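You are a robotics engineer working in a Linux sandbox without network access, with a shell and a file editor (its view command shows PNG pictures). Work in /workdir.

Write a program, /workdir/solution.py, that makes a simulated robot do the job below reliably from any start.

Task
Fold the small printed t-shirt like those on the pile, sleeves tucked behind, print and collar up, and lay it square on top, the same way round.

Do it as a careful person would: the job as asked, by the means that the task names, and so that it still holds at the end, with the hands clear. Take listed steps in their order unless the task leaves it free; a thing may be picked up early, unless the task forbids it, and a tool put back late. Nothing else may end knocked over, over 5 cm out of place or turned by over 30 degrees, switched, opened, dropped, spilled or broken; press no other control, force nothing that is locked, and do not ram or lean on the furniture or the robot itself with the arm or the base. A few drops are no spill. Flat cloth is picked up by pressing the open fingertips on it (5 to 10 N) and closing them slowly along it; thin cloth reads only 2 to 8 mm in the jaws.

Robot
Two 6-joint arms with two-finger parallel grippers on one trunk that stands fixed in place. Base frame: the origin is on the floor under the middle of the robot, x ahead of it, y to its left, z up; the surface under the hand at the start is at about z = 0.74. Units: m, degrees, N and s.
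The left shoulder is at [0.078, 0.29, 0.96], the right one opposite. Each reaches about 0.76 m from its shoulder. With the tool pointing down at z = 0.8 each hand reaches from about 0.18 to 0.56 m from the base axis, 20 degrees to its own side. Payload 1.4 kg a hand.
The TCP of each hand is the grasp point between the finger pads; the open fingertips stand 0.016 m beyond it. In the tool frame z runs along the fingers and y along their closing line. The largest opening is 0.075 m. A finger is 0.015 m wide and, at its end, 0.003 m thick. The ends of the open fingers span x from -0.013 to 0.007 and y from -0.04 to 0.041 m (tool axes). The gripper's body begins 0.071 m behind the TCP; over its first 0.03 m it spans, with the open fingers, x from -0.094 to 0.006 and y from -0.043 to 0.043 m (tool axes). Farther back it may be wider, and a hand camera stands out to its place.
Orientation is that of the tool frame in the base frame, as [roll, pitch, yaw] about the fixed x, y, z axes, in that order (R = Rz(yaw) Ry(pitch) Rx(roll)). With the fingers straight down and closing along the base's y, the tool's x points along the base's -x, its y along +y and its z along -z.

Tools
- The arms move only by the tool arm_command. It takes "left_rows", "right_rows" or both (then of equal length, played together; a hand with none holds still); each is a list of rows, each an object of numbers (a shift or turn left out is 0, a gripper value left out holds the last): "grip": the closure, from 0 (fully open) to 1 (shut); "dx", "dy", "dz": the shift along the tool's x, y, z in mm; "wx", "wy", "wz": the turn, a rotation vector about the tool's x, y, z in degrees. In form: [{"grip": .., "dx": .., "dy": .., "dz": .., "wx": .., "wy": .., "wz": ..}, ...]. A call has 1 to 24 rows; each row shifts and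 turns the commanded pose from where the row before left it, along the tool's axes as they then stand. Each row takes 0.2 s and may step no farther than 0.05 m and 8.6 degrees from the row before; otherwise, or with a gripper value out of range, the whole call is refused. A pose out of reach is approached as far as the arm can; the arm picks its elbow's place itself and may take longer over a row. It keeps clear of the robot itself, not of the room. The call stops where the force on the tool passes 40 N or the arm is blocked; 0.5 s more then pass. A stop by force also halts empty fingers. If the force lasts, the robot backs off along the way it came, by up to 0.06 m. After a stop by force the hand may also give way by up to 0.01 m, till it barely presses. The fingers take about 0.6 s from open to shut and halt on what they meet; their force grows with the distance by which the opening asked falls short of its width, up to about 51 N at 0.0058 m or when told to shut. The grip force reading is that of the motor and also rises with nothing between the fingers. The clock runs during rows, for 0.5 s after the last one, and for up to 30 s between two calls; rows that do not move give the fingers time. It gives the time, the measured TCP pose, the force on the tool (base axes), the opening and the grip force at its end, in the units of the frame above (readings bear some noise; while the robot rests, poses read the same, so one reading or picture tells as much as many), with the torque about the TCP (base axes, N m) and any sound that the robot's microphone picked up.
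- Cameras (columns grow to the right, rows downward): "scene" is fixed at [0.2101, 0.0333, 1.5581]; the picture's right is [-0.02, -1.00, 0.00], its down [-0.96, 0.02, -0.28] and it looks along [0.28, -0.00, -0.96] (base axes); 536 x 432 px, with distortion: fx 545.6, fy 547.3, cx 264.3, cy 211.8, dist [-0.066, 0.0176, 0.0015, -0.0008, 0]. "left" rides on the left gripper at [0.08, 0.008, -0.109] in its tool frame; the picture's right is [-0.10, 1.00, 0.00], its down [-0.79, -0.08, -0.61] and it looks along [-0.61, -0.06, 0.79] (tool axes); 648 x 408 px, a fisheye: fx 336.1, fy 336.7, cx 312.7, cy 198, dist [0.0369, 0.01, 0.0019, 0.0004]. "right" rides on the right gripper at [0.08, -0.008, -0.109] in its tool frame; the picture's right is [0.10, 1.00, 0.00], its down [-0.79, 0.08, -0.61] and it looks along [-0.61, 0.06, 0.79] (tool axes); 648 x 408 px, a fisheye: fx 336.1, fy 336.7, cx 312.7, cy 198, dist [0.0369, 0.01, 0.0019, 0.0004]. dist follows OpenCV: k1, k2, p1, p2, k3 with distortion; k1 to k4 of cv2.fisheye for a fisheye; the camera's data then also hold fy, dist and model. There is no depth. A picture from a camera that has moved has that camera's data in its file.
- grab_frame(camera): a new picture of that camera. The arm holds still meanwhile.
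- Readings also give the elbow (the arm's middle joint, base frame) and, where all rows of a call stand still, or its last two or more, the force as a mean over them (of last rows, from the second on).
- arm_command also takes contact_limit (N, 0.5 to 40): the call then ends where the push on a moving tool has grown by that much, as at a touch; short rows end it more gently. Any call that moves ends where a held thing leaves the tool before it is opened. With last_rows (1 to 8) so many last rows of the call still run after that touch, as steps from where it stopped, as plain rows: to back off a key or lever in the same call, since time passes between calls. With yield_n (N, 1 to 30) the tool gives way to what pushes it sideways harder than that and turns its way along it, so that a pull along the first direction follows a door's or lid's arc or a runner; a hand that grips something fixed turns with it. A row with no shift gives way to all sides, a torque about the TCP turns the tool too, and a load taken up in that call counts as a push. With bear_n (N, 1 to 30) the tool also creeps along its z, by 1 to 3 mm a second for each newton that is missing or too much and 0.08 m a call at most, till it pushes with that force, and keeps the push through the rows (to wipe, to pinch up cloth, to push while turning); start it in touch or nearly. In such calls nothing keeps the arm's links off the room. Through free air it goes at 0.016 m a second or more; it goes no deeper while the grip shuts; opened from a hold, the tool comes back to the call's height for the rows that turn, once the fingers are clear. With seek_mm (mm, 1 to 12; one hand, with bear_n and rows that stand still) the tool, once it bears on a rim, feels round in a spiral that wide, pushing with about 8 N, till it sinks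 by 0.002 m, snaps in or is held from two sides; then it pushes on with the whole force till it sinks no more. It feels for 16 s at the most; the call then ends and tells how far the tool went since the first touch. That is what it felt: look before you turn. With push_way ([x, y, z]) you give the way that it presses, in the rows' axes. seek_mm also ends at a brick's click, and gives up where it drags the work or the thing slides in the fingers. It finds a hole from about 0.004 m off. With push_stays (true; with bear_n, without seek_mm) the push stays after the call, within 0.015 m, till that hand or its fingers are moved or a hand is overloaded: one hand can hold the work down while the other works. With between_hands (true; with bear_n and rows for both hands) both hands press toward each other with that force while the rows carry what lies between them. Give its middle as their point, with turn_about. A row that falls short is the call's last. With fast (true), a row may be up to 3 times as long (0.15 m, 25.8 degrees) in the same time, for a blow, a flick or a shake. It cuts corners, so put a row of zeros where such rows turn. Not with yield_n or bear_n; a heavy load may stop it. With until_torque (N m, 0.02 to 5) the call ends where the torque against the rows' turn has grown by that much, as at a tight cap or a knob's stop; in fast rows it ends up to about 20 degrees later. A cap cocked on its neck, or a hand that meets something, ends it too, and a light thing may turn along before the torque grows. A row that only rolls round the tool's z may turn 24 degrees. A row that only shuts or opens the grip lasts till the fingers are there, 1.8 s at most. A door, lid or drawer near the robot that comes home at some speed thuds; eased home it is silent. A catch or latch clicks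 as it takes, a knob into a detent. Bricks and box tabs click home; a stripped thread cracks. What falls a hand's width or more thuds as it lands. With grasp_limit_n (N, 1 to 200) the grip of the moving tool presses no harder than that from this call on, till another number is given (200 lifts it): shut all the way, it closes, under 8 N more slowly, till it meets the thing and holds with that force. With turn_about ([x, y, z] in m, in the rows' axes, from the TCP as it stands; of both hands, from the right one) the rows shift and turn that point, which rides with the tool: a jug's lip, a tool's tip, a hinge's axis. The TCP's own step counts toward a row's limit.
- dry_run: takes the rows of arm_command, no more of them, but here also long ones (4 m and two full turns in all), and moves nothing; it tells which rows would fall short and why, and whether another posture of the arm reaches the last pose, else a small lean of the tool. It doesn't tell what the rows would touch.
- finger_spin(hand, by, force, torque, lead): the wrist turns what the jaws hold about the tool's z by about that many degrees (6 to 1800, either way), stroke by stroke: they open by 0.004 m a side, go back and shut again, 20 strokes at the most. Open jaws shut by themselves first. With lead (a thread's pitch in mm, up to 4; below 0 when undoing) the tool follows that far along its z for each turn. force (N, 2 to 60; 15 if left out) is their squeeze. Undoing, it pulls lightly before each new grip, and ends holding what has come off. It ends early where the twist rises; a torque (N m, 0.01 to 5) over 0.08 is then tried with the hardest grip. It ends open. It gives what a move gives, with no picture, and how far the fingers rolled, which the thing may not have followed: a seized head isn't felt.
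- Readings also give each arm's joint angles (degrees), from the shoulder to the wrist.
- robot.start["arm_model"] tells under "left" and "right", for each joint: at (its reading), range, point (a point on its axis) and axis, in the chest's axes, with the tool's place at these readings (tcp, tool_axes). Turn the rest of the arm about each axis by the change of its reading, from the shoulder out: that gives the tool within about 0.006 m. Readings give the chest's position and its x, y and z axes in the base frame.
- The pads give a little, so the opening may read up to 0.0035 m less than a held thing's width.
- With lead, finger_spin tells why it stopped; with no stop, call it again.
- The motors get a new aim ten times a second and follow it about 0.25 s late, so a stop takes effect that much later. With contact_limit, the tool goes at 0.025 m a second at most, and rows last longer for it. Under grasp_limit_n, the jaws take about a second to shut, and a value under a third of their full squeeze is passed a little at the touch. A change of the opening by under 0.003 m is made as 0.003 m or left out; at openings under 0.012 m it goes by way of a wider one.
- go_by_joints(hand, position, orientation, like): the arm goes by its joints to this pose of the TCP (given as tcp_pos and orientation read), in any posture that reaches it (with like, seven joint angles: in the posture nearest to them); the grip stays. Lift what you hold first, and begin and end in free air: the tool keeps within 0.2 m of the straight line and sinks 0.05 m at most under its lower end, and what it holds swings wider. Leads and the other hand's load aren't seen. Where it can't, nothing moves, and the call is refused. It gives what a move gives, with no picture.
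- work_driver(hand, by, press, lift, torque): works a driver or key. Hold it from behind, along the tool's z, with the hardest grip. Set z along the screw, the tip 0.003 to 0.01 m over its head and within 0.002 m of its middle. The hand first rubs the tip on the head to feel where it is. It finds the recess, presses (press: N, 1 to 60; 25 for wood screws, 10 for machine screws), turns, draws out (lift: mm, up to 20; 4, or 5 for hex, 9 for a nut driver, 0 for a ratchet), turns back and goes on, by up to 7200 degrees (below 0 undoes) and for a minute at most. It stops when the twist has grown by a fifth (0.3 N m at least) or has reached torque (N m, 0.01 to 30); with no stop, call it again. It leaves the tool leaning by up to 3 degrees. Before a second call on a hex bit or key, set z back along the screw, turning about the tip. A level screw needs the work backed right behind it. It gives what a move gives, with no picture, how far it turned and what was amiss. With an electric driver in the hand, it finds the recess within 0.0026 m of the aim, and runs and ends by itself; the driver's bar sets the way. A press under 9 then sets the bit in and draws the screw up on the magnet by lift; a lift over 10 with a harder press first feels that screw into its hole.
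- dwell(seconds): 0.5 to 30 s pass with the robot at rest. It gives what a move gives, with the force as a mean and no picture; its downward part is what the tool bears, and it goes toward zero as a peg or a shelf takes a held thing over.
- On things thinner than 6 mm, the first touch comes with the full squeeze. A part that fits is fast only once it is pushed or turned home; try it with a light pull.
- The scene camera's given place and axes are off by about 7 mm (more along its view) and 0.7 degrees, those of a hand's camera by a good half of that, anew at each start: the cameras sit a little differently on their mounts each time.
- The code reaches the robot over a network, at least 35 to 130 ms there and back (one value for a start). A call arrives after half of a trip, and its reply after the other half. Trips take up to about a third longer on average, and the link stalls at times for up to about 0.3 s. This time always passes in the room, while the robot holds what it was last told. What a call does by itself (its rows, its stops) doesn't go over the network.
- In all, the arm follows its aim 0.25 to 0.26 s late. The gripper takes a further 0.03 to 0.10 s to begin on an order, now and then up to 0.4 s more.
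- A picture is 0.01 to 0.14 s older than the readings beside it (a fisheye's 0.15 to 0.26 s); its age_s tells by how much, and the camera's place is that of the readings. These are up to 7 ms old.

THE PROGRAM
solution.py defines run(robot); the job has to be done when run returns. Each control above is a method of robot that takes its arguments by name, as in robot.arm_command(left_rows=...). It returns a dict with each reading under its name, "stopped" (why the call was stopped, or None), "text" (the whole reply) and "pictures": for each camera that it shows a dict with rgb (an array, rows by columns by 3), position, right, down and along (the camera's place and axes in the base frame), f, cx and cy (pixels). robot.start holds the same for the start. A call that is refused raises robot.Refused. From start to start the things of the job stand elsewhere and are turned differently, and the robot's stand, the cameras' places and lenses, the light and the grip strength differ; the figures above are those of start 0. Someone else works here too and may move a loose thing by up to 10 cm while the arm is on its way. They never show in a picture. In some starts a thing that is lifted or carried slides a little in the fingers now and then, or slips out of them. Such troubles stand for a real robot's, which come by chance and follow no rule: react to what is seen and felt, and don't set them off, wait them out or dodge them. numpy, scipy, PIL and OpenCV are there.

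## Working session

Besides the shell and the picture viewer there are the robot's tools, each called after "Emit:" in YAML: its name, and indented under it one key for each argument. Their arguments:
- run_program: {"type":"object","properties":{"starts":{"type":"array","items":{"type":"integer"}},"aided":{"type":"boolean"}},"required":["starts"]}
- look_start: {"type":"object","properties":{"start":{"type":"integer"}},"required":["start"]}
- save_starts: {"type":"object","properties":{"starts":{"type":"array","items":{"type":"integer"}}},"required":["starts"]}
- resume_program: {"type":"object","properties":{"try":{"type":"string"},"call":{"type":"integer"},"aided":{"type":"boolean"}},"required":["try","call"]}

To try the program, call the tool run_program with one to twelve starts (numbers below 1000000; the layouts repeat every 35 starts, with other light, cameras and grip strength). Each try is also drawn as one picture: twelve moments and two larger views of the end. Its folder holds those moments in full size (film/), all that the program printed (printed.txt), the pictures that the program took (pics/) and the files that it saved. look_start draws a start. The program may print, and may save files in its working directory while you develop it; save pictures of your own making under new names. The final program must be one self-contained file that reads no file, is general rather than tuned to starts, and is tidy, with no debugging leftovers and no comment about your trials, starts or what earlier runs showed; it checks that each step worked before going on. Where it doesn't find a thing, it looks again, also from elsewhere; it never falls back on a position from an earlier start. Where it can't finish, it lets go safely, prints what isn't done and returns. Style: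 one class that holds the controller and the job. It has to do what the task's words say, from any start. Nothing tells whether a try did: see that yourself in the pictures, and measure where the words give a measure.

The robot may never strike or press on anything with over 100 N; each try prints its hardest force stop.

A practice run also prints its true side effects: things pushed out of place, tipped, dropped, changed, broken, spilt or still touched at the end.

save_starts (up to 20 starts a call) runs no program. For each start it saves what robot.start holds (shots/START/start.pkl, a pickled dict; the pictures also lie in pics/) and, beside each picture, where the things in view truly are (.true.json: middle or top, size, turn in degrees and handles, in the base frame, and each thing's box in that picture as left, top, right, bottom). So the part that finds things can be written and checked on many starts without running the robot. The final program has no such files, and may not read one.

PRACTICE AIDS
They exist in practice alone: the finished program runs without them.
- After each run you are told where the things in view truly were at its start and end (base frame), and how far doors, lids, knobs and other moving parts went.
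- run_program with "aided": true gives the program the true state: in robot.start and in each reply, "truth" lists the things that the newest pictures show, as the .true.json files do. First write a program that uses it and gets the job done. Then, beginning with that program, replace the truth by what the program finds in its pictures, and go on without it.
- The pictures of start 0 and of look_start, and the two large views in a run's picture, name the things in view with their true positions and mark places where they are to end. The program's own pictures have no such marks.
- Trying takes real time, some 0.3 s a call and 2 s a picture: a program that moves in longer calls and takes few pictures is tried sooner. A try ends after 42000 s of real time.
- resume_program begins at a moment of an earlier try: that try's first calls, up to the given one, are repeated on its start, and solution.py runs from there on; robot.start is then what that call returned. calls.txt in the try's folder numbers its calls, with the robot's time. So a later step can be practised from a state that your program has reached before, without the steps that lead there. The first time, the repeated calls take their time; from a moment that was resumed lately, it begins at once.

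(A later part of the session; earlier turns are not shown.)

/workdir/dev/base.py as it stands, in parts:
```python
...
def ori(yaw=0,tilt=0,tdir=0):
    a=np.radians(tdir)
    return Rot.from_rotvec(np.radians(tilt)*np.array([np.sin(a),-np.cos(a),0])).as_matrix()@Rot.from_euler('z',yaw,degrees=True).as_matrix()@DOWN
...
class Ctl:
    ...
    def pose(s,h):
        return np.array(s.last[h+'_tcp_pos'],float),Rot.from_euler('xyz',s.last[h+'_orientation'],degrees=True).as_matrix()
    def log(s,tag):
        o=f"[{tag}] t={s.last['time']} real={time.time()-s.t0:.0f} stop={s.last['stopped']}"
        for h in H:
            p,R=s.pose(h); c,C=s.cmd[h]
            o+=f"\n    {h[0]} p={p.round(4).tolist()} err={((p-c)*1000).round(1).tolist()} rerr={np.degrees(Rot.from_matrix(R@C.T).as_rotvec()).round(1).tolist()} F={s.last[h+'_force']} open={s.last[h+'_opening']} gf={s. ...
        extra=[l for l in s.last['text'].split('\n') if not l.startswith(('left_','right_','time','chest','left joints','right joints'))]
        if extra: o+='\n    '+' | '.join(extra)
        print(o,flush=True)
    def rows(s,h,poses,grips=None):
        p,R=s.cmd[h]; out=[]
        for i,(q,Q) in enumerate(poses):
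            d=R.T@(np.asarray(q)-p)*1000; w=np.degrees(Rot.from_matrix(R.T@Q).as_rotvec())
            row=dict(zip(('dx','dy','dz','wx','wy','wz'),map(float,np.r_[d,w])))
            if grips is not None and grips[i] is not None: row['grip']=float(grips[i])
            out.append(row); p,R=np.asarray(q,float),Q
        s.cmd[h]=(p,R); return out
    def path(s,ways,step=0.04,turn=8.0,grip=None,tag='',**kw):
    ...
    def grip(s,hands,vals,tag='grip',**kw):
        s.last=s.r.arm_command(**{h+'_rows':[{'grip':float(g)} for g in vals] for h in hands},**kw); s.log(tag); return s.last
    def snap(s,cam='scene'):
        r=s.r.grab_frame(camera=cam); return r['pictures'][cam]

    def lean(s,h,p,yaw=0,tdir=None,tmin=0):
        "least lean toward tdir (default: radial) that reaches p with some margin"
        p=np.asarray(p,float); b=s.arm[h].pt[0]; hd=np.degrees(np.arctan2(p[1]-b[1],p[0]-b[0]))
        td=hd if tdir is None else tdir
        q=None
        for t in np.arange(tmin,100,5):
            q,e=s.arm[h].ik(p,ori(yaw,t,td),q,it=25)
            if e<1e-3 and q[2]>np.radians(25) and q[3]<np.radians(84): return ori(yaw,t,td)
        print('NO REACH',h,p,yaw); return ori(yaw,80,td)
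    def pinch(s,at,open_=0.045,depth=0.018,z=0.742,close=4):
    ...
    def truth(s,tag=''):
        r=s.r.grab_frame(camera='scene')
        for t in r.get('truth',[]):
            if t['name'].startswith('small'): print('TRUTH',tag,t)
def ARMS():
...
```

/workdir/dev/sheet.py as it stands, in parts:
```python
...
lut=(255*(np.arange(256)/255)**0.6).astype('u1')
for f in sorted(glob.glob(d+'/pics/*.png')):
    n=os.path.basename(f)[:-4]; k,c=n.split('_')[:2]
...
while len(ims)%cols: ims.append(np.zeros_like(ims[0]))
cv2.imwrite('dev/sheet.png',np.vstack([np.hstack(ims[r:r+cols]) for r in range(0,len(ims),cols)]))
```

```bash
cd /workdir; for d in $(ls -d runs/* | tail -4); do echo $d; cat $d/printed.txt | cut -c1-330; done
```

```text
runs/006_start0
[above] t=1.7 real=3 stop=None
    l p=[0.2387, 0.2351, 0.8137] err=[-1.7, -1.0, 5.7] rerr=[0.9, 0.6, 0.6] F=[0.1, -0.1, 1.3] open=0.04 gf=0.0
    r p=[0.2355, -0.0366, 0.8133] err=[1.0, -2.8, 5.3] rerr=[0.0, 0.0, 1.0] F=[-1.0, -0.1, 0.7] open=0.04 gf=0.0
[press] t=2.8 real=11 stop=None
    l p=[0.2395, 0.2361, 0.7589] err=[-0.9, -0.0, 18.9] rerr=[0.8, 0.4, 0.2] F=[-0.5, -0.8, 2.2] open=0.04 gf=0.2
    r p=[0.2372, -0.0329, 0.762] err=[2.7, 0.9, 22.0] rerr=[0.5, -0.4, 0.3] F=[1.3, 0.8, 0.7] open=0.04 gf=0.2
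    left hand out of reach, approached as far as the arm can: row 3 (row 3: the arm would meet the robot's body; short by 0.013 m and 0.0 degrees) | right hand out of reach, approached as far as the arm can: row 3 (row 3: the arm would meet the robot's body; short by 0.015 m and 0.0 degrees)
[close] t=14.4 real=330 stop=None
    l p=[0.2409, 0.2357, 0.7584] err=[0.5, -0.4, 18.4] rerr=[0.6, 0.1, 0.3] F=[-1.0, -1.0, 4.9] open=0.0042 gf=17.2
    r p=[0.2376, -0.032, 0.7607] err=[3.1, 1.8, 20.7] rerr=[0.7, -0.6, 0.2] F=[-0.5, -0.8, 1.3] open=0.0 gf=0.0
[lift] t=18.1 real=414 stop=None
    l p=[0.2374, 0.1848, 1.2153] err=[-2.6, 6.8, 5.3] rerr=[2.3, 2.2, 0.3] F=[-0.3, -0.7, -0.8] open=0.0042 gf=16.2
    r p=[0.2428, -0.0616, 1.2169] err=[2.8, -3.6, 6.9] rerr=[-2.4, 0.8, -0.0] F=[-0.7, 0.4, -1.2] open=0.0 gf=0.1
TRUTH hang {'name': 'small printed t-shirt', 'centre': [0.253, 0.172, 0.956], 'corners': [[0.174, 0.124, 0.912], [0.243, 0.077, 0.744], [0.31, 0.216, 0.767], [0.239, 0.264, 0.877]], 'top_z': 1.227, 'own_corners': [[0.242, 0.177, 1.189], [0.233, 0.229, 0.946], [0.25, 0.086, 0.741], [0.194, 0.205, 0.885]], 'lies_open': 0.11, 'neck
[lay] t=23.2 real=505 stop=None
    l p=[0.6575, 0.1732, 0.798] err=[-2.5, -4.8, 18.0] rerr=[-1.2, -0.2, -0.5] F=[-3.1, 0.4, 0.2] open=0.004 gf=16.7
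    r p=[0.6634, -0.0512, 0.807] err=[3.4, 6.8, 27.0] rerr=[1.5, -0.9, 0.2] F=[-4.2, -0.3, 0.0] open=0.0 gf=0.1
[grip] t=24.1 real=516 stop=None
    l p=[0.6614, 0.174, 0.8024] err=[1.4, -4.0, 22.4] rerr=[-1.0, -0.9, -0.4] F=[-2.9, 1.1, 0.0] open=0.037 gf=0.1
    r p=[0.6699, -0.0497, 0.8206] err=[9.9, 8.3, 40.6] rerr=[1.9, -2.4, 0.2] F=[1.3, 0.1, 0.6] open=0.0381 gf=0.0
[] t=25.3 real=521 stop=None
    l p=[0.64, 0.1791, 0.8742] err=[11.5, -5.3, 15.9] rerr=[-1.0, -1.8, -0.4] F=[2.1, 0.1, 1.6] open=0.037 gf=0.0
    r p=[0.6349, -0.0637, 0.8697] err=[4.7, 6.3, 11.4] rerr=[1.0, -0.5, 0.4] F=[1.7, 1.3, 1.3] open=0.0381 gf=0.0
[aside] t=28.2 real=524 stop=None
    l p=[0.2579, 0.3983, 1.0109] err=[7.9, -1.7, 10.9] rerr=[-0.6, -0.8, 0.9] F=[0.0, 0.0, -0.1] open=0.037 gf=0.0
    r p=[0.2594, -0.4, 1.0124] err=[9.4, 0.0, 12.4] rerr=[0.2, -1.5, -1.3] F=[1.7, -0.8, 2.2] open=0.0381 gf=0.1
TRUTH end {'name': 'small printed t-shirt', 'centre': [0.447, 0.15, 0.752], 'corners': [[0.288, 0.174, 0.76], [0.254, 0.07, 0.751], [0.705, 0.173, 0.752], [0.697, 0.201, 0.751]], 'top_z': 0.788, 'own_corners': [[0.672, 0.196, 0.762], [0.422, 0.221, 0.75], [0.272, 0.076, 0.741], [0.372, 0.219, 0.761]], 'lies_open': 0.4, 'neck': [
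runs/006_start3
[above] t=2.4 real=4 stop=None
    l p=[0.6311, 0.1847, 0.8129] err=[-30.0, -4.1, 8.6] rerr=[-0.8, 3.9, -0.0] F=[-3.2, 0.2, 0.5] open=0.0349 gf=0.0
    r p=[0.2747, 0.1735, 0.811] err=[2.7, 5.8, 3.0] rerr=[3.0, -1.0, 1.0] F=[-0.9, -1.3, 0.0] open=0.0349 gf=0.1
    left hand out of reach, approached as far as the arm can: row 9 (row 9: the arm would meet the other arm; short by 0.021 m and 2.0 degrees)
[press] t=3.8 real=22 stop=stopped in row 3 (right hand): the force on the tool passed its limit at 40 N (the readings are from after the stop); the commanded pose is now the measured one
    l p=[0.6433, 0.1818, 0.7686] err=[-17.8, -7.0, 32.3] rerr=[-1.2, 1.4, -0.1] F=[0.0, -0.5, -0.1] open=0.0349 gf=0.1
    r p=[0.2674, 0.1621, 0.769] err=[-4.6, -5.6, 29.0] rerr=[-0.3, 1.1, 0.5] F=[-0.2, -1.7, 1.6] open=0.0349 gf=0.0
    stops so far: 1, the hardest at 40 N | stopped in row 3 (right hand): the force on the tool passed its limit at 40 N (the readings are from after the stop); the commanded pose is now the measured one
[close] t=5.6 real=62 stop=None
    l p=[0.6427, 0.1819, 0.7685] err=[-18.4, -6.9, 32.2] rerr=[-1.1, 1.6, -0.1] F=[1.4, -0.2, 0.5] open=0.0025 gf=52.3
    r p=[0.2672, 0.1624, 0.7712] err=[-4.8, -5.3, 31.2] rerr=[-0.3, 1.1, 0.5] F=[-1.0, -0.1, 0.3] open=0.0029 gf=52.0
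    stops so far: 1, the hardest at 40 N
NO REACH left [0.67985833 0.02905335 0.95      ] 0
[lift] t=6.8 real=98 stop=None
    l p=[0.6478, 0.1542, 0.8161] err=[-32.1, 125.1, -133.9] rerr=[25.0, 37.2, 6.6] F=[-1.9, 0.3, -1.3] open=0.0025 gf=51.7
    r p=[0.2708, 0.123, 0.819] err=[-9.6, 115.1, -131.0] rerr=[-1.2, 0.8, -0.4] F=[3.1, 3.0, 2.5] open=0.0029 gf=51.9
    left hand out of reach, approached as far as the arm can: row 2 (row 2: the arm would meet the other arm; short by 0.011 m and 1.0 degrees) | stops so far: 1, the hardest at 40 N
TRUTH hang {'name': 'small printed t-shirt', 'centre': [0.498, 0.073, 0.752], 'corners': [[0.261, 0.153, 0.742], [0.277, -0.088, 0.742], [0.627, -0.146, 0.742], [0.598, 0.277, 0.742]], 'top_z': 0.804, 'own_corners': [[0.261, 0.153, 0.742], [0.277, -0.088, 0.742], [0.627, -0.146, 0.742], [0.598, 0.277, 0.742]], 'lies_open': 0.83,
NO REACH left [0.67985833 0.02905335 0.92      ] 0
NO REACH left [0.67139095 0.18882914 0.765     ] 0
[lay] t=8.9 real=152 stop=stopped in row 6 (right hand): the force on the tool passed its limit at 40 N (the readings are from after the stop); the commanded pose is now the measured one
    l p=[0.6232, 0.2107, 0.8044] err=[-48.2, 21.9, 39.4] rerr=[12.4, 55.2, 6.3] F=[3.8, -1.1, -0.6] open=0.0025 gf=51.4
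    r p=[0.2775, 0.1642, 0.7726] err=[5.5, -3.5, 7.6] rerr=[-3.4, 2.5, 0.5] F=[2.0, 3.1, 1.9] open=0.0029 gf=51.9
    left hand out of reach, approached as far as the arm can: row 5 (row 5: the arm would meet the other arm; short by 0.015 m and 5.0 degrees) | right hand out of reach, approached as far as the arm can: row 5 (row 5: the arm can't take that pose from this posture; short by 0.005 m and 0.0 degrees) | the right forearm leant on 
[grip] t=14.5 real=293 stop=None
    l p=[0.6273, 0.2037, 0.8054] err=[-44.1, 14.9, 40.4] rerr=[12.3, 53.9, 5.6] F=[1.4, -0.1, -0.8] open=0.0375 gf=0.0
    r p=[0.2766, 0.1624, 0.7684] err=[4.6, -5.3, 3.4] rerr=[-3.7, 2.5, 0.5] F=[2.1, 3.2, 1.4] open=0.0379 gf=0.0
    stops so far: 2, the hardest at 40 N
[] t=15.3 real=307 stop=None
    l p=[0.6336, 0.2024, 0.8197] err=[10.7, 4.8, 6.0] rerr=[12.0, 52.4, 5.7] F=[-0.9, 0.1, -0.5] open=0.0375 gf=0.0
    r p=[0.2766, 0.1622, 0.7686] err=[6.4, -1.5, -86.2] rerr=[-3.7, 2.5, 0.5] F=[2.0, 2.4, -0.3] open=0.0379 gf=0.0
    left hand out of reach, approached as far as the arm can: row 1 (row 1: the arm would meet the other arm; short by 0.012 m and 0.0 degrees) | right hand out of reach, approached as far as the arm can: row 1 (row 1: the arm would meet the other arm; short by 0.026 m and 0.0 degrees) | stops so far: 2, the hardest at 40 N
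[aside] t=16.2 real=323 stop=None
    l p=[0.6425, 0.2018, 0.8701] err=[392.5, -198.2, -129.9] rerr=[2.6, -28.7, -6.9] F=[-2.9, -0.2, -0.5] open=0.0375 gf=0.0
    r p=[0.2686, 0.1137, 0.7825] err=[18.6, 513.7, -217.5] rerr=[-0.8, 1.8, 9.4] F=[3.0, 2.7, -0.1] open=0.0379 gf=0.0
    left hand out of reach, approached as far as the arm can: row 1 (row 1: the arm would meet the other arm; short by 0.023 m and 4.0 degrees) | stops so far: 2, the hardest at 40 N
TRUTH end {'name': 'small printed t-shirt', 'centre': [0.497, 0.096, 0.746], 'corners': [[0.254, 0.14, 0.742], [0.302, -0.092, 0.742], [0.656, -0.103, 0.742], [0.586, 0.288, 0.743]], 'top_z': 0.781, 'own_corners': [[0.254, 0.14, 0.742], [0.302, -0.092, 0.742], [0.656, -0.103, 0.742], [0.596, 0.281, 0.742]], 'lies_open': 0.8, 'ne
runs/006_start6
[above] t=2.2 real=4 stop=None
    l p=[0.6378, 0.1052, 0.8032] err=[-11.6, -1.9, -0.7] rerr=[-0.5, 2.4, 0.0] F=[-3.1, 0.8, -0.2] open=0.0351 gf=0.0
    r p=[0.6365, -0.1054, 0.804] err=[-11.7, -2.5, 0.1] rerr=[0.1, 2.4, 0.3] F=[-4.1, -0.9, 0.6] open=0.0351 gf=0.1
[press] t=3.4 real=12 stop=None
    l p=[0.6559, 0.0997, 0.761] err=[6.5, -7.4, 25.1] rerr=[-1.4, -1.8, -0.2] F=[-0.4, 0.7, 2.5] open=0.0351 gf=0.1
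    r p=[0.6559, -0.0993, 0.7633] err=[7.7, 3.6, 27.4] rerr=[1.4, -1.9, -0.0] F=[-0.4, 0.5, 1.4] open=0.0351 gf=0.1
[close] t=11.5 real=251 stop=None
    l p=[0.6586, 0.0989, 0.7608] err=[9.2, -8.2, 24.9] rerr=[-1.6, -2.5, -0.2] F=[-2.2, 0.2, 3.7] open=0.0026 gf=37.8
    r p=[0.6588, -0.0982, 0.7628] err=[10.6, 4.7, 26.9] rerr=[1.6, -2.7, -0.0] F=[-2.5, -1.1, 3.5] open=0.0 gf=6.0
NO REACH left [0.6  0.09 0.9 ] 0
NO REACH left [0.58 0.09 1.05] 0
NO REACH right [ 0.6  -0.09  0.9 ] 0
NO REACH right [ 0.58 -0.09  1.05] 0
[lift] t=15.4 real=328 stop=None
    l p=[0.5843, 0.0929, 1.2413] err=[4.3, 2.9, 31.3] rerr=[-1.6, -6.5, 0.2] F=[-1.9, 0.2, -1.4] open=0.0026 gf=38.2
    r p=[0.5823, -0.0908, 1.2486] err=[2.3, -0.8, 38.6] rerr=[1.9, -7.8, -0.2] F=[-2.7, -0.3, -1.3] open=0.0 gf=5.7
TRUTH hang {'name': 'small printed t-shirt', 'centre': [0.591, 0.089, 0.982], 'corners': [[0.538, 0.166, 0.82], [0.59, -0.019, 0.897], [0.686, 0.089, 1.087], [0.563, 0.188, 0.826]], 'top_z': 1.214, 'own_corners': [[0.631, 0.145, 0.818], [0.561, 0.072, 0.742], [0.647, 0.056, 0.87], [0.608, 0.093, 1.053]], 'lies_open': 0.13, 'neck
[lay] t=20.9 real=431 stop=None
    l p=[0.2215, 0.0938, 0.7753] err=[1.5, 3.8, 5.3] rerr=[0.5, 0.4, -0.8] F=[0.7, 1.0, 3.8] open=0.0026 gf=37.4
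    r p=[0.2179, -0.0944, 0.7751] err=[-2.1, -4.4, 5.1] rerr=[-0.8, 0.6, 1.0] F=[-0.1, -0.5, 1.1] open=0.0 gf=5.4
[grip] t=21.9 real=450 stop=None
    l p=[0.2231, 0.0918, 0.7742] err=[3.1, 1.8, 4.2] rerr=[-0.0, -0.1, -0.4] F=[0.1, 0.1, 1.5] open=0.0374 gf=0.1
    r p=[0.2212, -0.0902, 0.7743] err=[1.2, -0.2, 4.3] rerr=[0.0, -0.2, 0.4] F=[0.6, -0.2, 1.3] open=0.038 gf=0.0
[] t=23.1 real=470 stop=None
    l p=[0.2239, 0.0899, 0.8525] err=[3.9, -0.1, -7.5] rerr=[-0.6, -0.7, -0.4] F=[0.0, -0.2, -1.6] open=0.0374 gf=0.1
    r p=[0.2246, -0.0888, 0.852] err=[4.6, 1.2, -8.0] rerr=[0.4, -0.6, 0.4] F=[0.3, -0.6, -0.1] open=0.038 gf=0.1
[aside] t=25.2 real=476 stop=None
    l p=[0.2532, 0.3993, 0.9976] err=[3.2, -0.7, -2.4] rerr=[1.4, -1.0, 2.2] F=[-1.4, -0.3, -1.2] open=0.0374 gf=0.1
    r p=[0.2513, -0.3999, 0.9963] err=[1.3, 0.1, -3.7] rerr=[-1.5, -1.1, -2.4] F=[-0.5, -0.2, -0.9] open=0.038 gf=0.1
TRUTH end {'name': 'small printed t-shirt', 'centre': [0.393, 0.089, 0.752], 'corners': [[0.191, 0.091, 0.759], [0.504, -0.055, 0.751], [0.546, 0.215, 0.742], [0.309, 0.185, 0.757]], 'top_z': 0.783, 'own_corners': [[0.546, 0.203, 0.742], [0.499, 0.043, 0.742], [0.518, 0.136, 0.783], [0.329, 0.106, 0.757]], 'lies_open': 0.44, 'ne
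runs/006_start7
[above] t=2.2 real=4 stop=None
    l p=[0.6224, 0.1321, 0.8011] err=[-13.9, -2.7, -2.8] rerr=[-0.8, 2.7, -0.3] F=[-2.5, 0.5, 0.1] open=0.0351 gf=0.1
    r p=[0.2443, 0.1094, 0.812] err=[-3.3, -4.7, 4.0] rerr=[0.1, 1.0, 1.0] F=[-1.6, -2.3, -0.4] open=0.0351 gf=0.0
[press] t=3.4 real=12 stop=None
    l p=[0.6434, 0.1265, 0.7647] err=[7.1, -8.3, 28.8] rerr=[-1.7, -2.0, -0.4] F=[-1.6, 0.2, 4.0] open=0.0351 gf=0.1
    r p=[0.2499, 0.1202, 0.7704] err=[2.3, 6.1, 30.4] rerr=[1.5, -0.1, 0.5] F=[-0.1, -0.1, 0.7] open=0.0351 gf=0.0
    right hand out of reach, approached as far as the arm can: row 3 (row 3: the arm would meet the robot's body; short by 0.014 m and 0.0 degrees)
[close] t=10.5 real=194 stop=None
    l p=[0.6474, 0.1263, 0.7646] err=[11.1, -8.5, 28.7] rerr=[-1.8, -3.0, -0.2] F=[-2.5, 0.3, 4.7] open=0.0027 gf=35.9
    r p=[0.2497, 0.1192, 0.765] err=[2.1, 5.1, 25.0] rerr=[1.6, -0.3, 0.4] F=[0.0, -0.6, 2.2] open=0.0 gf=11.2
NO REACH left [0.64702535 0.08495866 0.93      ] 0
NO REACH left [0.62702535 0.03495866 1.12      ] 0
NO REACH left [0.5487208  0.17142136 1.12      ] 35
NO REACH left [0.57729945 0.23       1.12      ] 70
NO REACH right [ 0.57729945 -0.17        1.12      ] 80
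[lift] t=18.1 real=334 stop=None
    l p=[0.5738, 0.2284, 1.1239] err=[-3.5, -1.6, 3.9] rerr=[1.7, -0.0, 0.0] F=[-0.2, -0.8, 0.9] open=0.0024 gf=33.5
    r p=[0.5735, -0.1733, 1.1324] err=[-3.8, -3.3, 12.4] rerr=[0.7, 1.7, -1.3] F=[0.8, 0.6, 1.2] open=0.0 gf=11.2
TRUTH hang {'name': 'small printed t-shirt', 'centre': [0.57, 0.193, 0.896], 'corners': [[0.475, 0.081, 0.745], [0.554, 0.008, 0.742], [0.672, 0.261, 1.003], [0.502, 0.3, 0.742]], 'top_z': 1.11, 'own_corners': [[0.502, 0.3, 0.742], [0.554, 0.008, 0.742], [0.633, 0.233, 0.786], [0.576, 0.254, 0.954]], 'lies_open': 0.24, 'neck': [
NO REACH left [0.61 0.23 1.09] 70
NO REACH right [ 0.61 -0.17  1.09] 80
[lay] t=23.3 real=442 stop=None
    l p=[0.2558, 0.2315, 0.7698] err=[-4.2, 1.5, -0.2] rerr=[-0.4, 1.9, -0.2] F=[1.5, -0.4, -0.6] open=0.0024 gf=33.6
    r p=[0.2557, -0.179, 0.7832] err=[-4.3, -9.0, 13.2] rerr=[-1.9, 1.9, 0.9] F=[0.7, 0.7, -0.6] open=0.0 gf=10.9
[grip] t=24.5 real=467 stop=None
    l p=[0.2608, 0.2309, 0.7692] err=[0.8, 0.9, -0.8] rerr=[-0.6, 0.7, -0.2] F=[0.5, 0.9, -0.5] open=0.0373 gf=0.1
    r p=[0.26, -0.1746, 0.7823] err=[0.0, -4.6, 12.3] rerr=[-1.0, 0.7, 0.3] F=[1.2, 2.1, -0.9] open=0.0381 gf=0.1
[] t=25.8 real=490 stop=None
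    l p=[0.2655, 0.23, 0.8535] err=[5.5, 0.0, -6.5] rerr=[-0.7, -1.1, -0.3] F=[-0.6, 0.3, -1.5] open=0.0373 gf=0.0
    r p=[0.2636, -0.1717, 0.8663] err=[3.6, -1.7, 6.3] rerr=[0.2, -0.6, 0.4] F=[-0.3, 0.3, -0.4] open=0.0381 gf=0.0
[aside] t=28.9 real=499 stop=None
    l p=[0.2517, 0.3971, 0.9977] err=[1.7, -2.9, -2.3] rerr=[0.3, -0.9, 1.3] F=[-2.1, -0.3, -2.1] open=0.0373 gf=0.0
    r p=[0.2475, -0.4024, 1.0123] err=[-2.5, -2.4, 12.3] rerr=[-1.1, -0.2, 1.1] F=[-2.0, 0.5, -1.1] open=0.0381 gf=0.0
TRUTH end {'name': 'small printed t-shirt', 'centre': [0.426, 0.194, 0.755], 'corners': [[0.243, 0.219, 0.746], [0.502, 0.019, 0.744], [0.572, 0.232, 0.751], [0.423, 0.311, 0.742]], 'top_z': 0.789, 'own_corners': [[0.423, 0.311, 0.742], [0.502, 0.019, 0.744], [0.561, 0.217, 0.742], [0.373, 0.252, 0.757]], 'lies_open': 0.34, 'nec
```

```bash
cd /workdir; cat > dev/multi.py <<'E'
import sys,glob,cv2,numpy as np,os
# multi.py run cams scale [first last]: one row per start
run=int(sys.argv[1]); cams=sys.argv[2].split(','); sc=float(sys.argv[3])
a=int(sys.argv[4]) if len(sys.argv)>4 else 1; b=int(sys.argv[5]) if len(sys.argv)>5 else 9999
lut=(255*(np.arange(256)/255)**0.6).astype('u1'); rows=[]
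for d in sorted(glob.glob(f'runs/{run:03d}_*'),key=lambda d:int(d.split('start')[1])):
    ims=[]
    for f in sorted(glob.glob(d+'/pics/*.png')):
        n=os.path.basename(f)[:-4]; k,c=n.split('_')[:2]
        if a<=int(k)<=b and c in cams:
            im=lut[cv2.imread(f)]; o=np.zeros((432,im.shape[1],3),'u1'); o[:im.shape[0]]=im
            o=cv2.resize(o,None,fx=sc,fy=sc,interpolation=cv2.INTER_AREA)
            cv2.putText(o,d.split('start')[1]+':'+n,(4,16),0,0.5,(0,255,0),1); ims.append(o)
    if ims: rows.append(np.hstack(ims))
W=max(r.shape[1] for r in rows)
cv2.imwrite('dev/sheet.png',np.vstack([np.pad(r,((0,0),(0,W-r.shape[1]),(0,0))) for r in rows]))
E
python3 dev/multi.py 6 scene,left 0.7
```

```text
(no output)
```

View /workdir/dev/sheet.png

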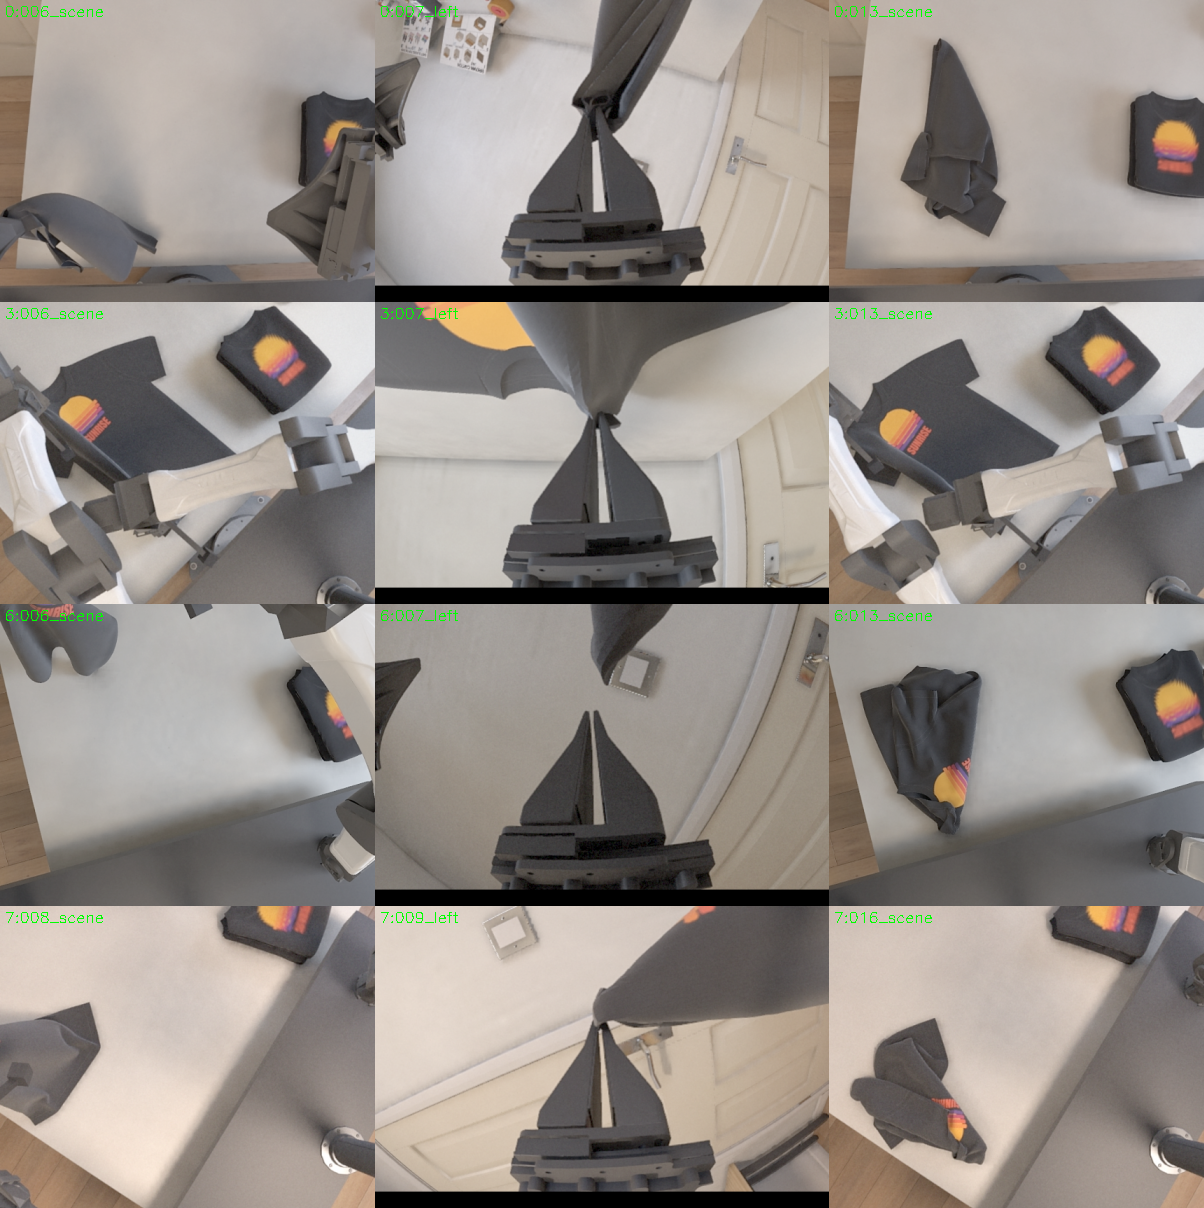

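```bash
cd /workdir; python3 - <<'E'
s=open('dev/base.py').read()
a=s.index("    def log(s,tag):"); b=s.index("    def rows(")
s=s[:a]+'''    def note(s,*a):
        with open('log.txt','a') as f: print(*a,file=f)
    def log(s,tag):
        o=f"{tag:7s} t={s.last['time']} r={time.time()-s.t0:.0f}"
        rec={'tag':tag,'t':s.last['time']}
        for h in H:
            p,R=s.pose(h); c,C=s.cmd[h]
            o+=" | %.3f %.3f %.3f e(%d %d %d) Fz%.1f o%.1f g%d"%(*p,*np.round((p-c)*1000),s.last[h+'_force'][2],1000*s.last[h+'_opening'],s.last[h+'_grip_force'])
            rec[h]=dict(p=p.tolist(),R=R.tolist(),c=np.asarray(c).tolist(),C=C.tolist(),q=s.last[h+'_joint angles'],F=s.last[h+'_force'],T=s.last[h+'_torque'])
        extra=[l for l in s.last['text'].split('\\n') if not l.startswith(('left_','right_','time','chest','left joints','right joints','stops so'))]
        if extra: o+='\\n      ! '+' | '.join(extra).replace('out of reach, approached as far as the arm can','OOR')[:260]
        s.note(o)
        import json
        with open('rec.jsonl','a') as f: print(json.dumps(rec),file=f)
'''+s[b:]
s=s.replace("print('TRUTH',tag,t)","s.note('TRUTH',tag,t['centre'],t['own_corners'],t['neck'],t['top_z'])").replace("print('NO REACH',h,p,yaw)","s.note('NO REACH',h,p,yaw)")
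s=s.replace("q[2]>np.radians(25)","q[2]>np.radians(12)").replace("it=25)","it=40)")
open('dev/base.py','w').write(s)
E
cat > dev/p3.py <<'E'
def run(robot):
    import os
    c=Ctl(robot); c.note(os.getcwd())
    T=[t for t in robot.start['truth'] if t['name'].startswith('small')][0]
    cx,cy=T['centre'][:2]
    key=[(0.448,0.034),(0.513,0.005),(0.481,0.003),(0.469,0.03),(0.424,0.01),(0.479,0.006),(0.503,0.041),(0.522,-0.001),(0.477,-0.022),(0.476,0.038),(0.486,0.029),(0.438,0.022)].index((cx,cy))
    #      opening, force, style, tilt
    V=[(0.045,7,'one',0),(0.030,7,'one',0),(0.020,7,'one',0),(0.030,4,'one',0),(0.030,10,'one',0),(0.030,7,'ramp',0),
       (0.030,7,'limit',0),(0.030,7,'one',30),(0.030,7,'ramp',45),(0.020,7,'ramp',30),(0.014,7,'one',0),(0.030,7,'after',0)][key]
    c.note(V); op,F,style,tilt=V; g=1-op/0.075
    for u in ((-0.10,0.02) if tilt==0 else (-0.02,0.10)):
        R=ori(0,tilt,0)
        P={h:np.array([cx+u,cy+sg*0.11,0.742])-0.016*R[:,2] for h,sg in zip(H,(1,-1))}
        c.path({h:[(P[h]+[0,0,0.04],R)] for h in H},grip=g,step=0.048,tag='above')
        c.path({h:[(P[h]+[0,0,0.0],R),(P[h]-[0,0,0.012],R)] for h in H},tag='touch')
        way=(R.T@[0,0,-1]).tolist(); kw=dict(bear_n=F)
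        if tilt: kw['push_way']=way
        try: c.grip(H,[g]*4,tag='bear',**kw)
        except robot.Refused as e:
            c.note('refused',e); kw.pop('push_way'); c.grip(H,[g]*4,tag='bear',**kw)
        if style=='one': c.grip(H,[1],tag='close',**kw)
        if style=='after': c.grip(H,[1],tag='close')
        if style=='limit': c.grip(H,[1],tag='close',grasp_limit_n=30,**kw)
        if style=='ramp':
            c.last=robot.arm_command(**{h+'_rows':[{'grip':float(v),'dx':0.6*(-1)**i} for i,v in enumerate(np.linspace(g,1,7)[1:])] for h in H},**kw); c.log('close')
        c.path({h:[(P[h]+[0,0,0.07],R)] for h in H},tag='lift')
        c.snap('left'); c.snap('right')
        c.path({h:[(P[h]+[0,0,0.03],R)] for h in H},tag='down')
        c.grip(H,[g],tag='open')
        c.path({h:[(P[h]+[0,0,0.09],R)] for h in H},tag='up')
    c.snap('left')
E
cat dev/base.py dev/p3.py > solution.py
```

```text
(no output)
```

Emit:
run_program:
  starts: [1,2,6,7,12,15,16,19,21,24,29,30]
  aided: true

```text
start 1: the program ran to its end; ended at 20 s after 21 calls; force stops 0; side effects: none; picture: runs/007_start1/film.png
truly, at the start (base frame, m): small printed t-shirt middle [0.448, 0.034, 0.742], its own corners (two of the hem, then the upper outer ends) [[0.245, 0.235, 0.742], [0.193, -0.094, 0.742], [0.522, -0.233, 0.743], [0.6, 0.265, 0.743]], the middle of its top edge [0.648, 0.002, 0.742], 100% lying open; folded printed t-shirt middle [0.318, -0.342, 0.792], turned -89.0 degrees; folded printed t-shirt middle [0.324, -0.348, 0.771], turned -88.0 degrees; folded printed t-shirt middle [0.327, -0.344, 0.75], turned -91.0 degrees
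truly, at the end (base frame, m): small printed t-shirt middle [0.435, 0.041, 0.748], its own corners (two of the hem, then the upper outer ends) [[0.274, 0.211, 0.742], [0.234, -0.088, 0.748], [0.469, -0.19, 0.743], [0.535, 0.26, 0.742]], the middle of its top edge [0.614, 0.014, 0.742], 80% lying open; folded printed t-shirt middle [0.318, -0.342, 0.792], turned -89.0 degrees; folded printed t-shirt middle [0.327, -0.344, 0.75], turned -91.0 degrees; folded printed t-shirt middle [0.324, -0.348, 0.771], turned -88.0 degrees

start 2: the program ran to its end; ended at 27 s after 21 calls; force stops 0; side effects: kids tee is still touched; picture: runs/007_start2/film.png
truly, at the start (base frame, m): small printed t-shirt middle [0.513, 0.005, 0.742], its own corners (two of the hem, then the upper outer ends) [[0.289, 0.182, 0.742], [0.274, -0.151, 0.742], [0.616, -0.252, 0.743], [0.639, 0.252, 0.743]], the middle of its top edge [0.716, -0.004, 0.742], 100% lying open; folded printed t-shirt middle [0.346, -0.385, 0.792], turned -87.0 degrees; folded printed t-shirt middle [0.353, -0.388, 0.771], turned -86.0 degrees; folded printed t-shirt middle [0.358, -0.384, 0.75], turned -89.0 degrees
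truly, at the end (base frame, m): small printed t-shirt middle [0.509, 0.011, 0.744], its own corners (two of the hem, then the upper outer ends) [[0.316, 0.172, 0.742], [0.298, -0.14, 0.742], [0.602, -0.233, 0.741], [0.586, 0.247, 0.741]], the middle of its top edge [0.698, 0.015, 0.742], 89% lying open; folded printed t-shirt middle [0.358, -0.384, 0.75], turned -89.0 degrees; folded printed t-shirt middle [0.346, -0.385, 0.792], turned -87.0 degrees

start 6: the program ran to its end; ended at 34 s after 21 calls; force stops 1, the hardest at 40 N; side effects: none; picture: runs/007_start6/film.png
truly, at the start (base frame, m): small printed t-shirt middle [0.481, 0.003, 0.742], its own corners (two of the hem, then the upper outer ends) [[0.251, 0.171, 0.742], [0.248, -0.162, 0.742], [0.594, -0.25, 0.743], [0.598, 0.254, 0.743]], the middle of its top edge [0.684, 0.002, 0.742], 100% lying open; folded printed t-shirt middle [0.334, -0.442, 0.792], turned -81.0 degrees; folded printed t-shirt middle [0.34, -0.443, 0.771], turned -80.0 degrees; folded printed t-shirt middle [0.345, -0.436, 0.75], turned -83.0 degrees
truly, at the end (base frame, m): small printed t-shirt middle [0.474, -0.006, 0.743], its own corners (two of the hem, then the upper outer ends) [[0.25, 0.153, 0.752], [0.26, -0.169, 0.743], [0.566, -0.249, 0.748], [0.582, 0.233, 0.753]], the middle of its top edge [0.674, -0.009, 0.742], 97% lying open; folded printed t-shirt middle [0.334, -0.442, 0.792], turned -81.0 degrees; folded printed t-shirt middle [0.345, -0.436, 0.75], turned -83.0 degrees; folded printed t-shirt middle [0.34, -0.443, 0.771], turned -80.0 degrees

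start 7: the program ran to its end; ended at 24 s after 21 calls; force stops 0; side effects: none; picture: runs/007_start7/film.png
truly, at the start (base frame, m): small printed t-shirt middle [0.469, 0.03, 0.742], its own corners (two of the hem, then the upper outer ends) [[0.229, 0.185, 0.742], [0.246, -0.148, 0.742], [0.596, -0.216, 0.743], [0.571, 0.288, 0.743]], the middle of its top edge [0.672, 0.041, 0.742], 100% lying open; folded printed t-shirt middle [0.302, -0.384, 0.792], turned -78.0 degrees; folded printed t-shirt middle [0.309, -0.385, 0.771], turned -77.0 degrees; folded printed t-shirt middle [0.313, -0.378, 0.75], turned -79.0 degrees
truly, at the end (base frame, m): small printed t-shirt middle [0.458, 0.031, 0.747], its own corners (two of the hem, then the upper outer ends) [[0.268, 0.191, 0.742], [0.283, -0.139, 0.747], [0.498, -0.18, 0.742], [0.53, 0.269, 0.745]], the middle of its top edge [0.634, 0.026, 0.742], 81% lying open; folded printed t-shirt middle [0.302, -0.384, 0.792], turned -78.0 degrees; folded printed t-shirt middle [0.313, -0.378, 0.75], turned -79.0 degrees

start 12: the program ran to its end; ended at 28 s after 21 calls; force stops 0; side effects: none; picture: runs/007_start12/film.png
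truly, at the start (base frame, m): small printed t-shirt middle [0.424, 0.01, 0.742], its own corners (two of the hem, then the upper outer ends) [[0.201, 0.187, 0.742], [0.185, -0.145, 0.742], [0.526, -0.248, 0.743], [0.551, 0.256, 0.743]], the middle of its top edge [0.627, 0.0, 0.742], 100% lying open; folded printed t-shirt middle [0.345, -0.372, 0.792], turned -77.0 degrees; folded printed t-shirt middle [0.352, -0.374, 0.771], turned -76.0 degrees; folded printed t-shirt middle [0.356, -0.366, 0.75], turned -79.0 degrees
truly, at the end (base frame, m): small printed t-shirt middle [0.423, 0.0, 0.744], its own corners (two of the hem, then the upper outer ends) [[0.211, 0.173, 0.742], [0.202, -0.16, 0.742], [0.496, -0.242, 0.741], [0.542, 0.241, 0.742]], the middle of its top edge [0.619, -0.014, 0.742], 97% lying open; folded printed t-shirt middle [0.345, -0.372, 0.792], turned -77.0 degrees; folded printed t-shirt middle [0.356, -0.366, 0.75], turned -79.0 degrees; folded printed t-shirt middle [0.352, -0.374, 0.771], turned -76.0 degrees

start 15: the program ran to its end; ended at 31 s after 21 calls; force stops 0; side effects: none; picture: runs/007_start15/film.png
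truly, at the start (base frame, m): small printed t-shirt middle [0.479, 0.006, 0.742], its own corners (two of the hem, then the upper outer ends) [[0.255, 0.182, 0.742], [0.241, -0.151, 0.742], [0.583, -0.251, 0.743], [0.604, 0.253, 0.743]], the middle of its top edge [0.682, -0.002, 0.742], 100% lying open; folded printed t-shirt middle [0.308, -0.38, 0.792], turned -95.0 degrees; folded printed t-shirt middle [0.311, -0.391, 0.771], turned -94.0 degrees; folded printed t-shirt middle [0.317, -0.387, 0.75], turned -97.0 degrees
truly, at the end (base frame, m): small printed t-shirt middle [0.47, 0.017, 0.746], its own corners (two of the hem, then the upper outer ends) [[0.282, 0.181, 0.742], [0.278, -0.149, 0.742], [0.576, -0.226, 0.742], [0.555, 0.25, 0.741]], the middle of its top edge [0.658, 0.028, 0.742], 88% lying open; folded printed t-shirt middle [0.308, -0.38, 0.792], turned -95.0 degrees; folded printed t-shirt middle [0.317, -0.387, 0.75], turned -97.0 degrees; folded printed t-shirt middle [0.311, -0.391, 0.771], turned -94.0 degrees

start 16: the program ran to its end; ended at 20 s after 21 calls; force stops 0; side effects: none; picture: runs/007_start16/film.png
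truly, at the start (base frame, m): small printed t-shirt middle [0.503, 0.041, 0.742], its own corners (two of the hem, then the upper outer ends) [[0.263, 0.196, 0.742], [0.28, -0.137, 0.742], [0.63, -0.205, 0.743], [0.605, 0.299, 0.743]], the middle of its top edge [0.706, 0.052, 0.742], 100% lying open; folded printed t-shirt middle [0.351, -0.365, 0.792], turned -99.0 degrees; folded printed t-shirt middle [0.353, -0.378, 0.771], turned -98.0 degrees; folded printed t-shirt middle [0.359, -0.374, 0.75], turned -101.0 degrees
truly, at the end (base frame, m): small printed t-shirt middle [0.49, 0.047, 0.746], its own corners (two of the hem, then the upper outer ends) [[0.3, 0.198, 0.742], [0.316, -0.131, 0.742], [0.594, -0.182, 0.741], [0.548, 0.286, 0.741]], the middle of its top edge [0.67, 0.071, 0.742], 82% lying open; folded printed t-shirt middle [0.351, -0.365, 0.792], turned -99.0 degrees; folded printed t-shirt middle [0.359, -0.374, 0.75], turned -101.0 degrees; folded printed t-shirt middle [0.353, -0.378, 0.771], turned -98.0 degrees

start 19: the program ran to its end; ended at 34 s after 21 calls; force stops 1, the hardest at 40 N; side effects: none; picture: runs/007_start19/film.png
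truly, at the start (base frame, m): small printed t-shirt middle [0.522, -0.001, 0.742], its own corners (two of the hem, then the upper outer ends) [[0.3, 0.178, 0.742], [0.282, -0.155, 0.742], [0.623, -0.26, 0.743], [0.651, 0.244, 0.743]], the middle of its top edge [0.725, -0.013, 0.742], 100% lying open; folded printed t-shirt middle [0.371, -0.412, 0.792], turned -107.0 degrees; folded printed t-shirt middle [0.371, -0.423, 0.771], turned -106.0 degrees; folded printed t-shirt middle [0.378, -0.417, 0.75], turned -108.0 degrees
truly, at the end (base frame, m): small printed t-shirt middle [0.521, 0.0, 0.744], its own corners (two of the hem, then the upper outer ends) [[0.324, 0.179, 0.742], [0.304, -0.154, 0.742], [0.632, -0.236, 0.742], [0.62, 0.226, 0.743]], the middle of its top edge [0.705, -0.009, 0.742], 91% lying open; folded printed t-shirt middle [0.371, -0.412, 0.792], turned -107.0 degrees; folded printed t-shirt middle [0.371, -0.423, 0.771], turned -106.0 degrees

start 21: the program ran to its end; ended at 31 s after 21 calls; force stops 0; side effects: none; picture: runs/007_start21/film.png
truly, at the start (base frame, m): small printed t-shirt middle [0.477, -0.022, 0.742], its own corners (two of the hem, then the upper outer ends) [[0.268, 0.172, 0.742], [0.227, -0.158, 0.742], [0.558, -0.285, 0.743], [0.622, 0.214, 0.743]], the middle of its top edge [0.678, -0.047, 0.742], 100% lying open; folded printed t-shirt middle [0.297, -0.36, 0.792], turned -88.0 degrees; folded printed t-shirt middle [0.304, -0.365, 0.771], turned -87.0 degrees; folded printed t-shirt middle [0.307, -0.361, 0.75], turned -90.0 degrees
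truly, at the end (base frame, m): small printed t-shirt middle [0.488, -0.035, 0.745], its own corners (two of the hem, then the upper outer ends) [[0.304, 0.165, 0.742], [0.248, -0.164, 0.742], [0.573, -0.265, 0.741], [0.63, 0.171, 0.741]], the middle of its top edge [0.669, -0.074, 0.742], 92% lying open; folded printed t-shirt middle [0.297, -0.36, 0.792], turned -88.0 degrees; folded printed t-shirt middle [0.307, -0.361, 0.75], turned -90.0 degrees; folded printed t-shirt middle [0.304, -0.365, 0.771], turned -87.0 degrees

start 24: the program ran to its end; ended at 29 s after 21 calls; force stops 0; side effects: none; picture: runs/007_start24/film.png
truly, at the start (base frame, m): small printed t-shirt middle [0.476, 0.038, 0.742], its own corners (two of the hem, then the upper outer ends) [[0.267, 0.232, 0.742], [0.226, -0.098, 0.742], [0.558, -0.226, 0.743], [0.621, 0.274, 0.742]], the middle of its top edge [0.677, 0.013, 0.742], 100% lying open; folded printed t-shirt middle [0.301, -0.376, 0.792], turned -95.0 degrees; folded printed t-shirt middle [0.304, -0.387, 0.771], turned -94.0 degrees; folded printed t-shirt middle [0.31, -0.383, 0.75], turned -97.0 degrees
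truly, at the end (base frame, m): small printed t-shirt middle [0.493, 0.046, 0.743], its own corners (two of the hem, then the upper outer ends) [[0.301, 0.246, 0.742], [0.25, -0.084, 0.742], [0.582, -0.211, 0.745], [0.603, 0.266, 0.753]], the middle of its top edge [0.69, 0.021, 0.742], 98% lying open; folded printed t-shirt middle [0.31, -0.383, 0.75], turned -97.0 degrees; folded printed t-shirt middle [0.301, -0.376, 0.792], turned -95.0 degrees; folded printed t-shirt middle [0.304, -0.387, 0.771], turned -94.0 degrees

start 29: the program ran to its end; ended at 25 s after 21 calls; force stops 1, the hardest at 40 N; side effects: none; picture: runs/007_start29/film.png
truly, at the start (base frame, m): small printed t-shirt middle [0.486, 0.029, 0.742], its own corners (two of the hem, then the upper outer ends) [[0.265, 0.209, 0.742], [0.245, -0.124, 0.742], [0.586, -0.23, 0.743], [0.616, 0.274, 0.743]], the middle of its top edge [0.689, 0.017, 0.742], 100% lying open; folded printed t-shirt middle [0.307, -0.353, 0.792], turned -103.0 degrees; folded printed t-shirt middle [0.308, -0.367, 0.771], turned -102.0 degrees; folded printed t-shirt middle [0.315, -0.36, 0.75], turned -104.0 degrees
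truly, at the end (base frame, m): small printed t-shirt middle [0.487, 0.029, 0.742], its own corners (two of the hem, then the upper outer ends) [[0.268, 0.208, 0.742], [0.25, -0.123, 0.742], [0.581, -0.228, 0.742], [0.611, 0.272, 0.741]], the middle of its top edge [0.688, 0.017, 0.742], 100% lying open; folded printed t-shirt middle [0.307, -0.353, 0.792], turned -103.0 degrees; folded printed t-shirt middle [0.315, -0.36, 0.75], turned -104.0 degrees; folded printed t-shirt middle [0.308, -0.367, 0.771], turned -102.0 degrees

start 30: the program ran to its end; ended at 23 s after 21 calls; force stops 0; side effects: none; picture: runs/007_start30/film.png
truly, at the start (base frame, m): small printed t-shirt middle [0.438, 0.022, 0.742], its own corners (two of the hem, then the upper outer ends) [[0.231, 0.218, 0.742], [0.186, -0.112, 0.742], [0.518, -0.243, 0.743], [0.586, 0.257, 0.743]], the middle of its top edge [0.639, -0.005, 0.742], 100% lying open; folded printed t-shirt middle [0.374, -0.389, 0.792], turned -79.0 degrees; folded printed t-shirt middle [0.38, -0.39, 0.771], turned -78.0 degrees; folded printed t-shirt middle [0.384, -0.382, 0.75], turned -81.0 degrees
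truly, at the end (base frame, m): small printed t-shirt middle [0.429, 0.023, 0.746], its own corners (two of the hem, then the upper outer ends) [[0.238, 0.188, 0.753], [0.232, -0.118, 0.753], [0.477, -0.214, 0.742], [0.536, 0.249, 0.743]], the middle of its top edge [0.614, -0.005, 0.742], 87% lying open; folded printed t-shirt middle [0.374, -0.389, 0.792], turned -79.0 degrees; folded printed t-shirt middle [0.384, -0.382, 0.75], turned -81.0 degrees; folded printed t-shirt middle [0.38, -0.39, 0.771], turned -78.0 degrees
```

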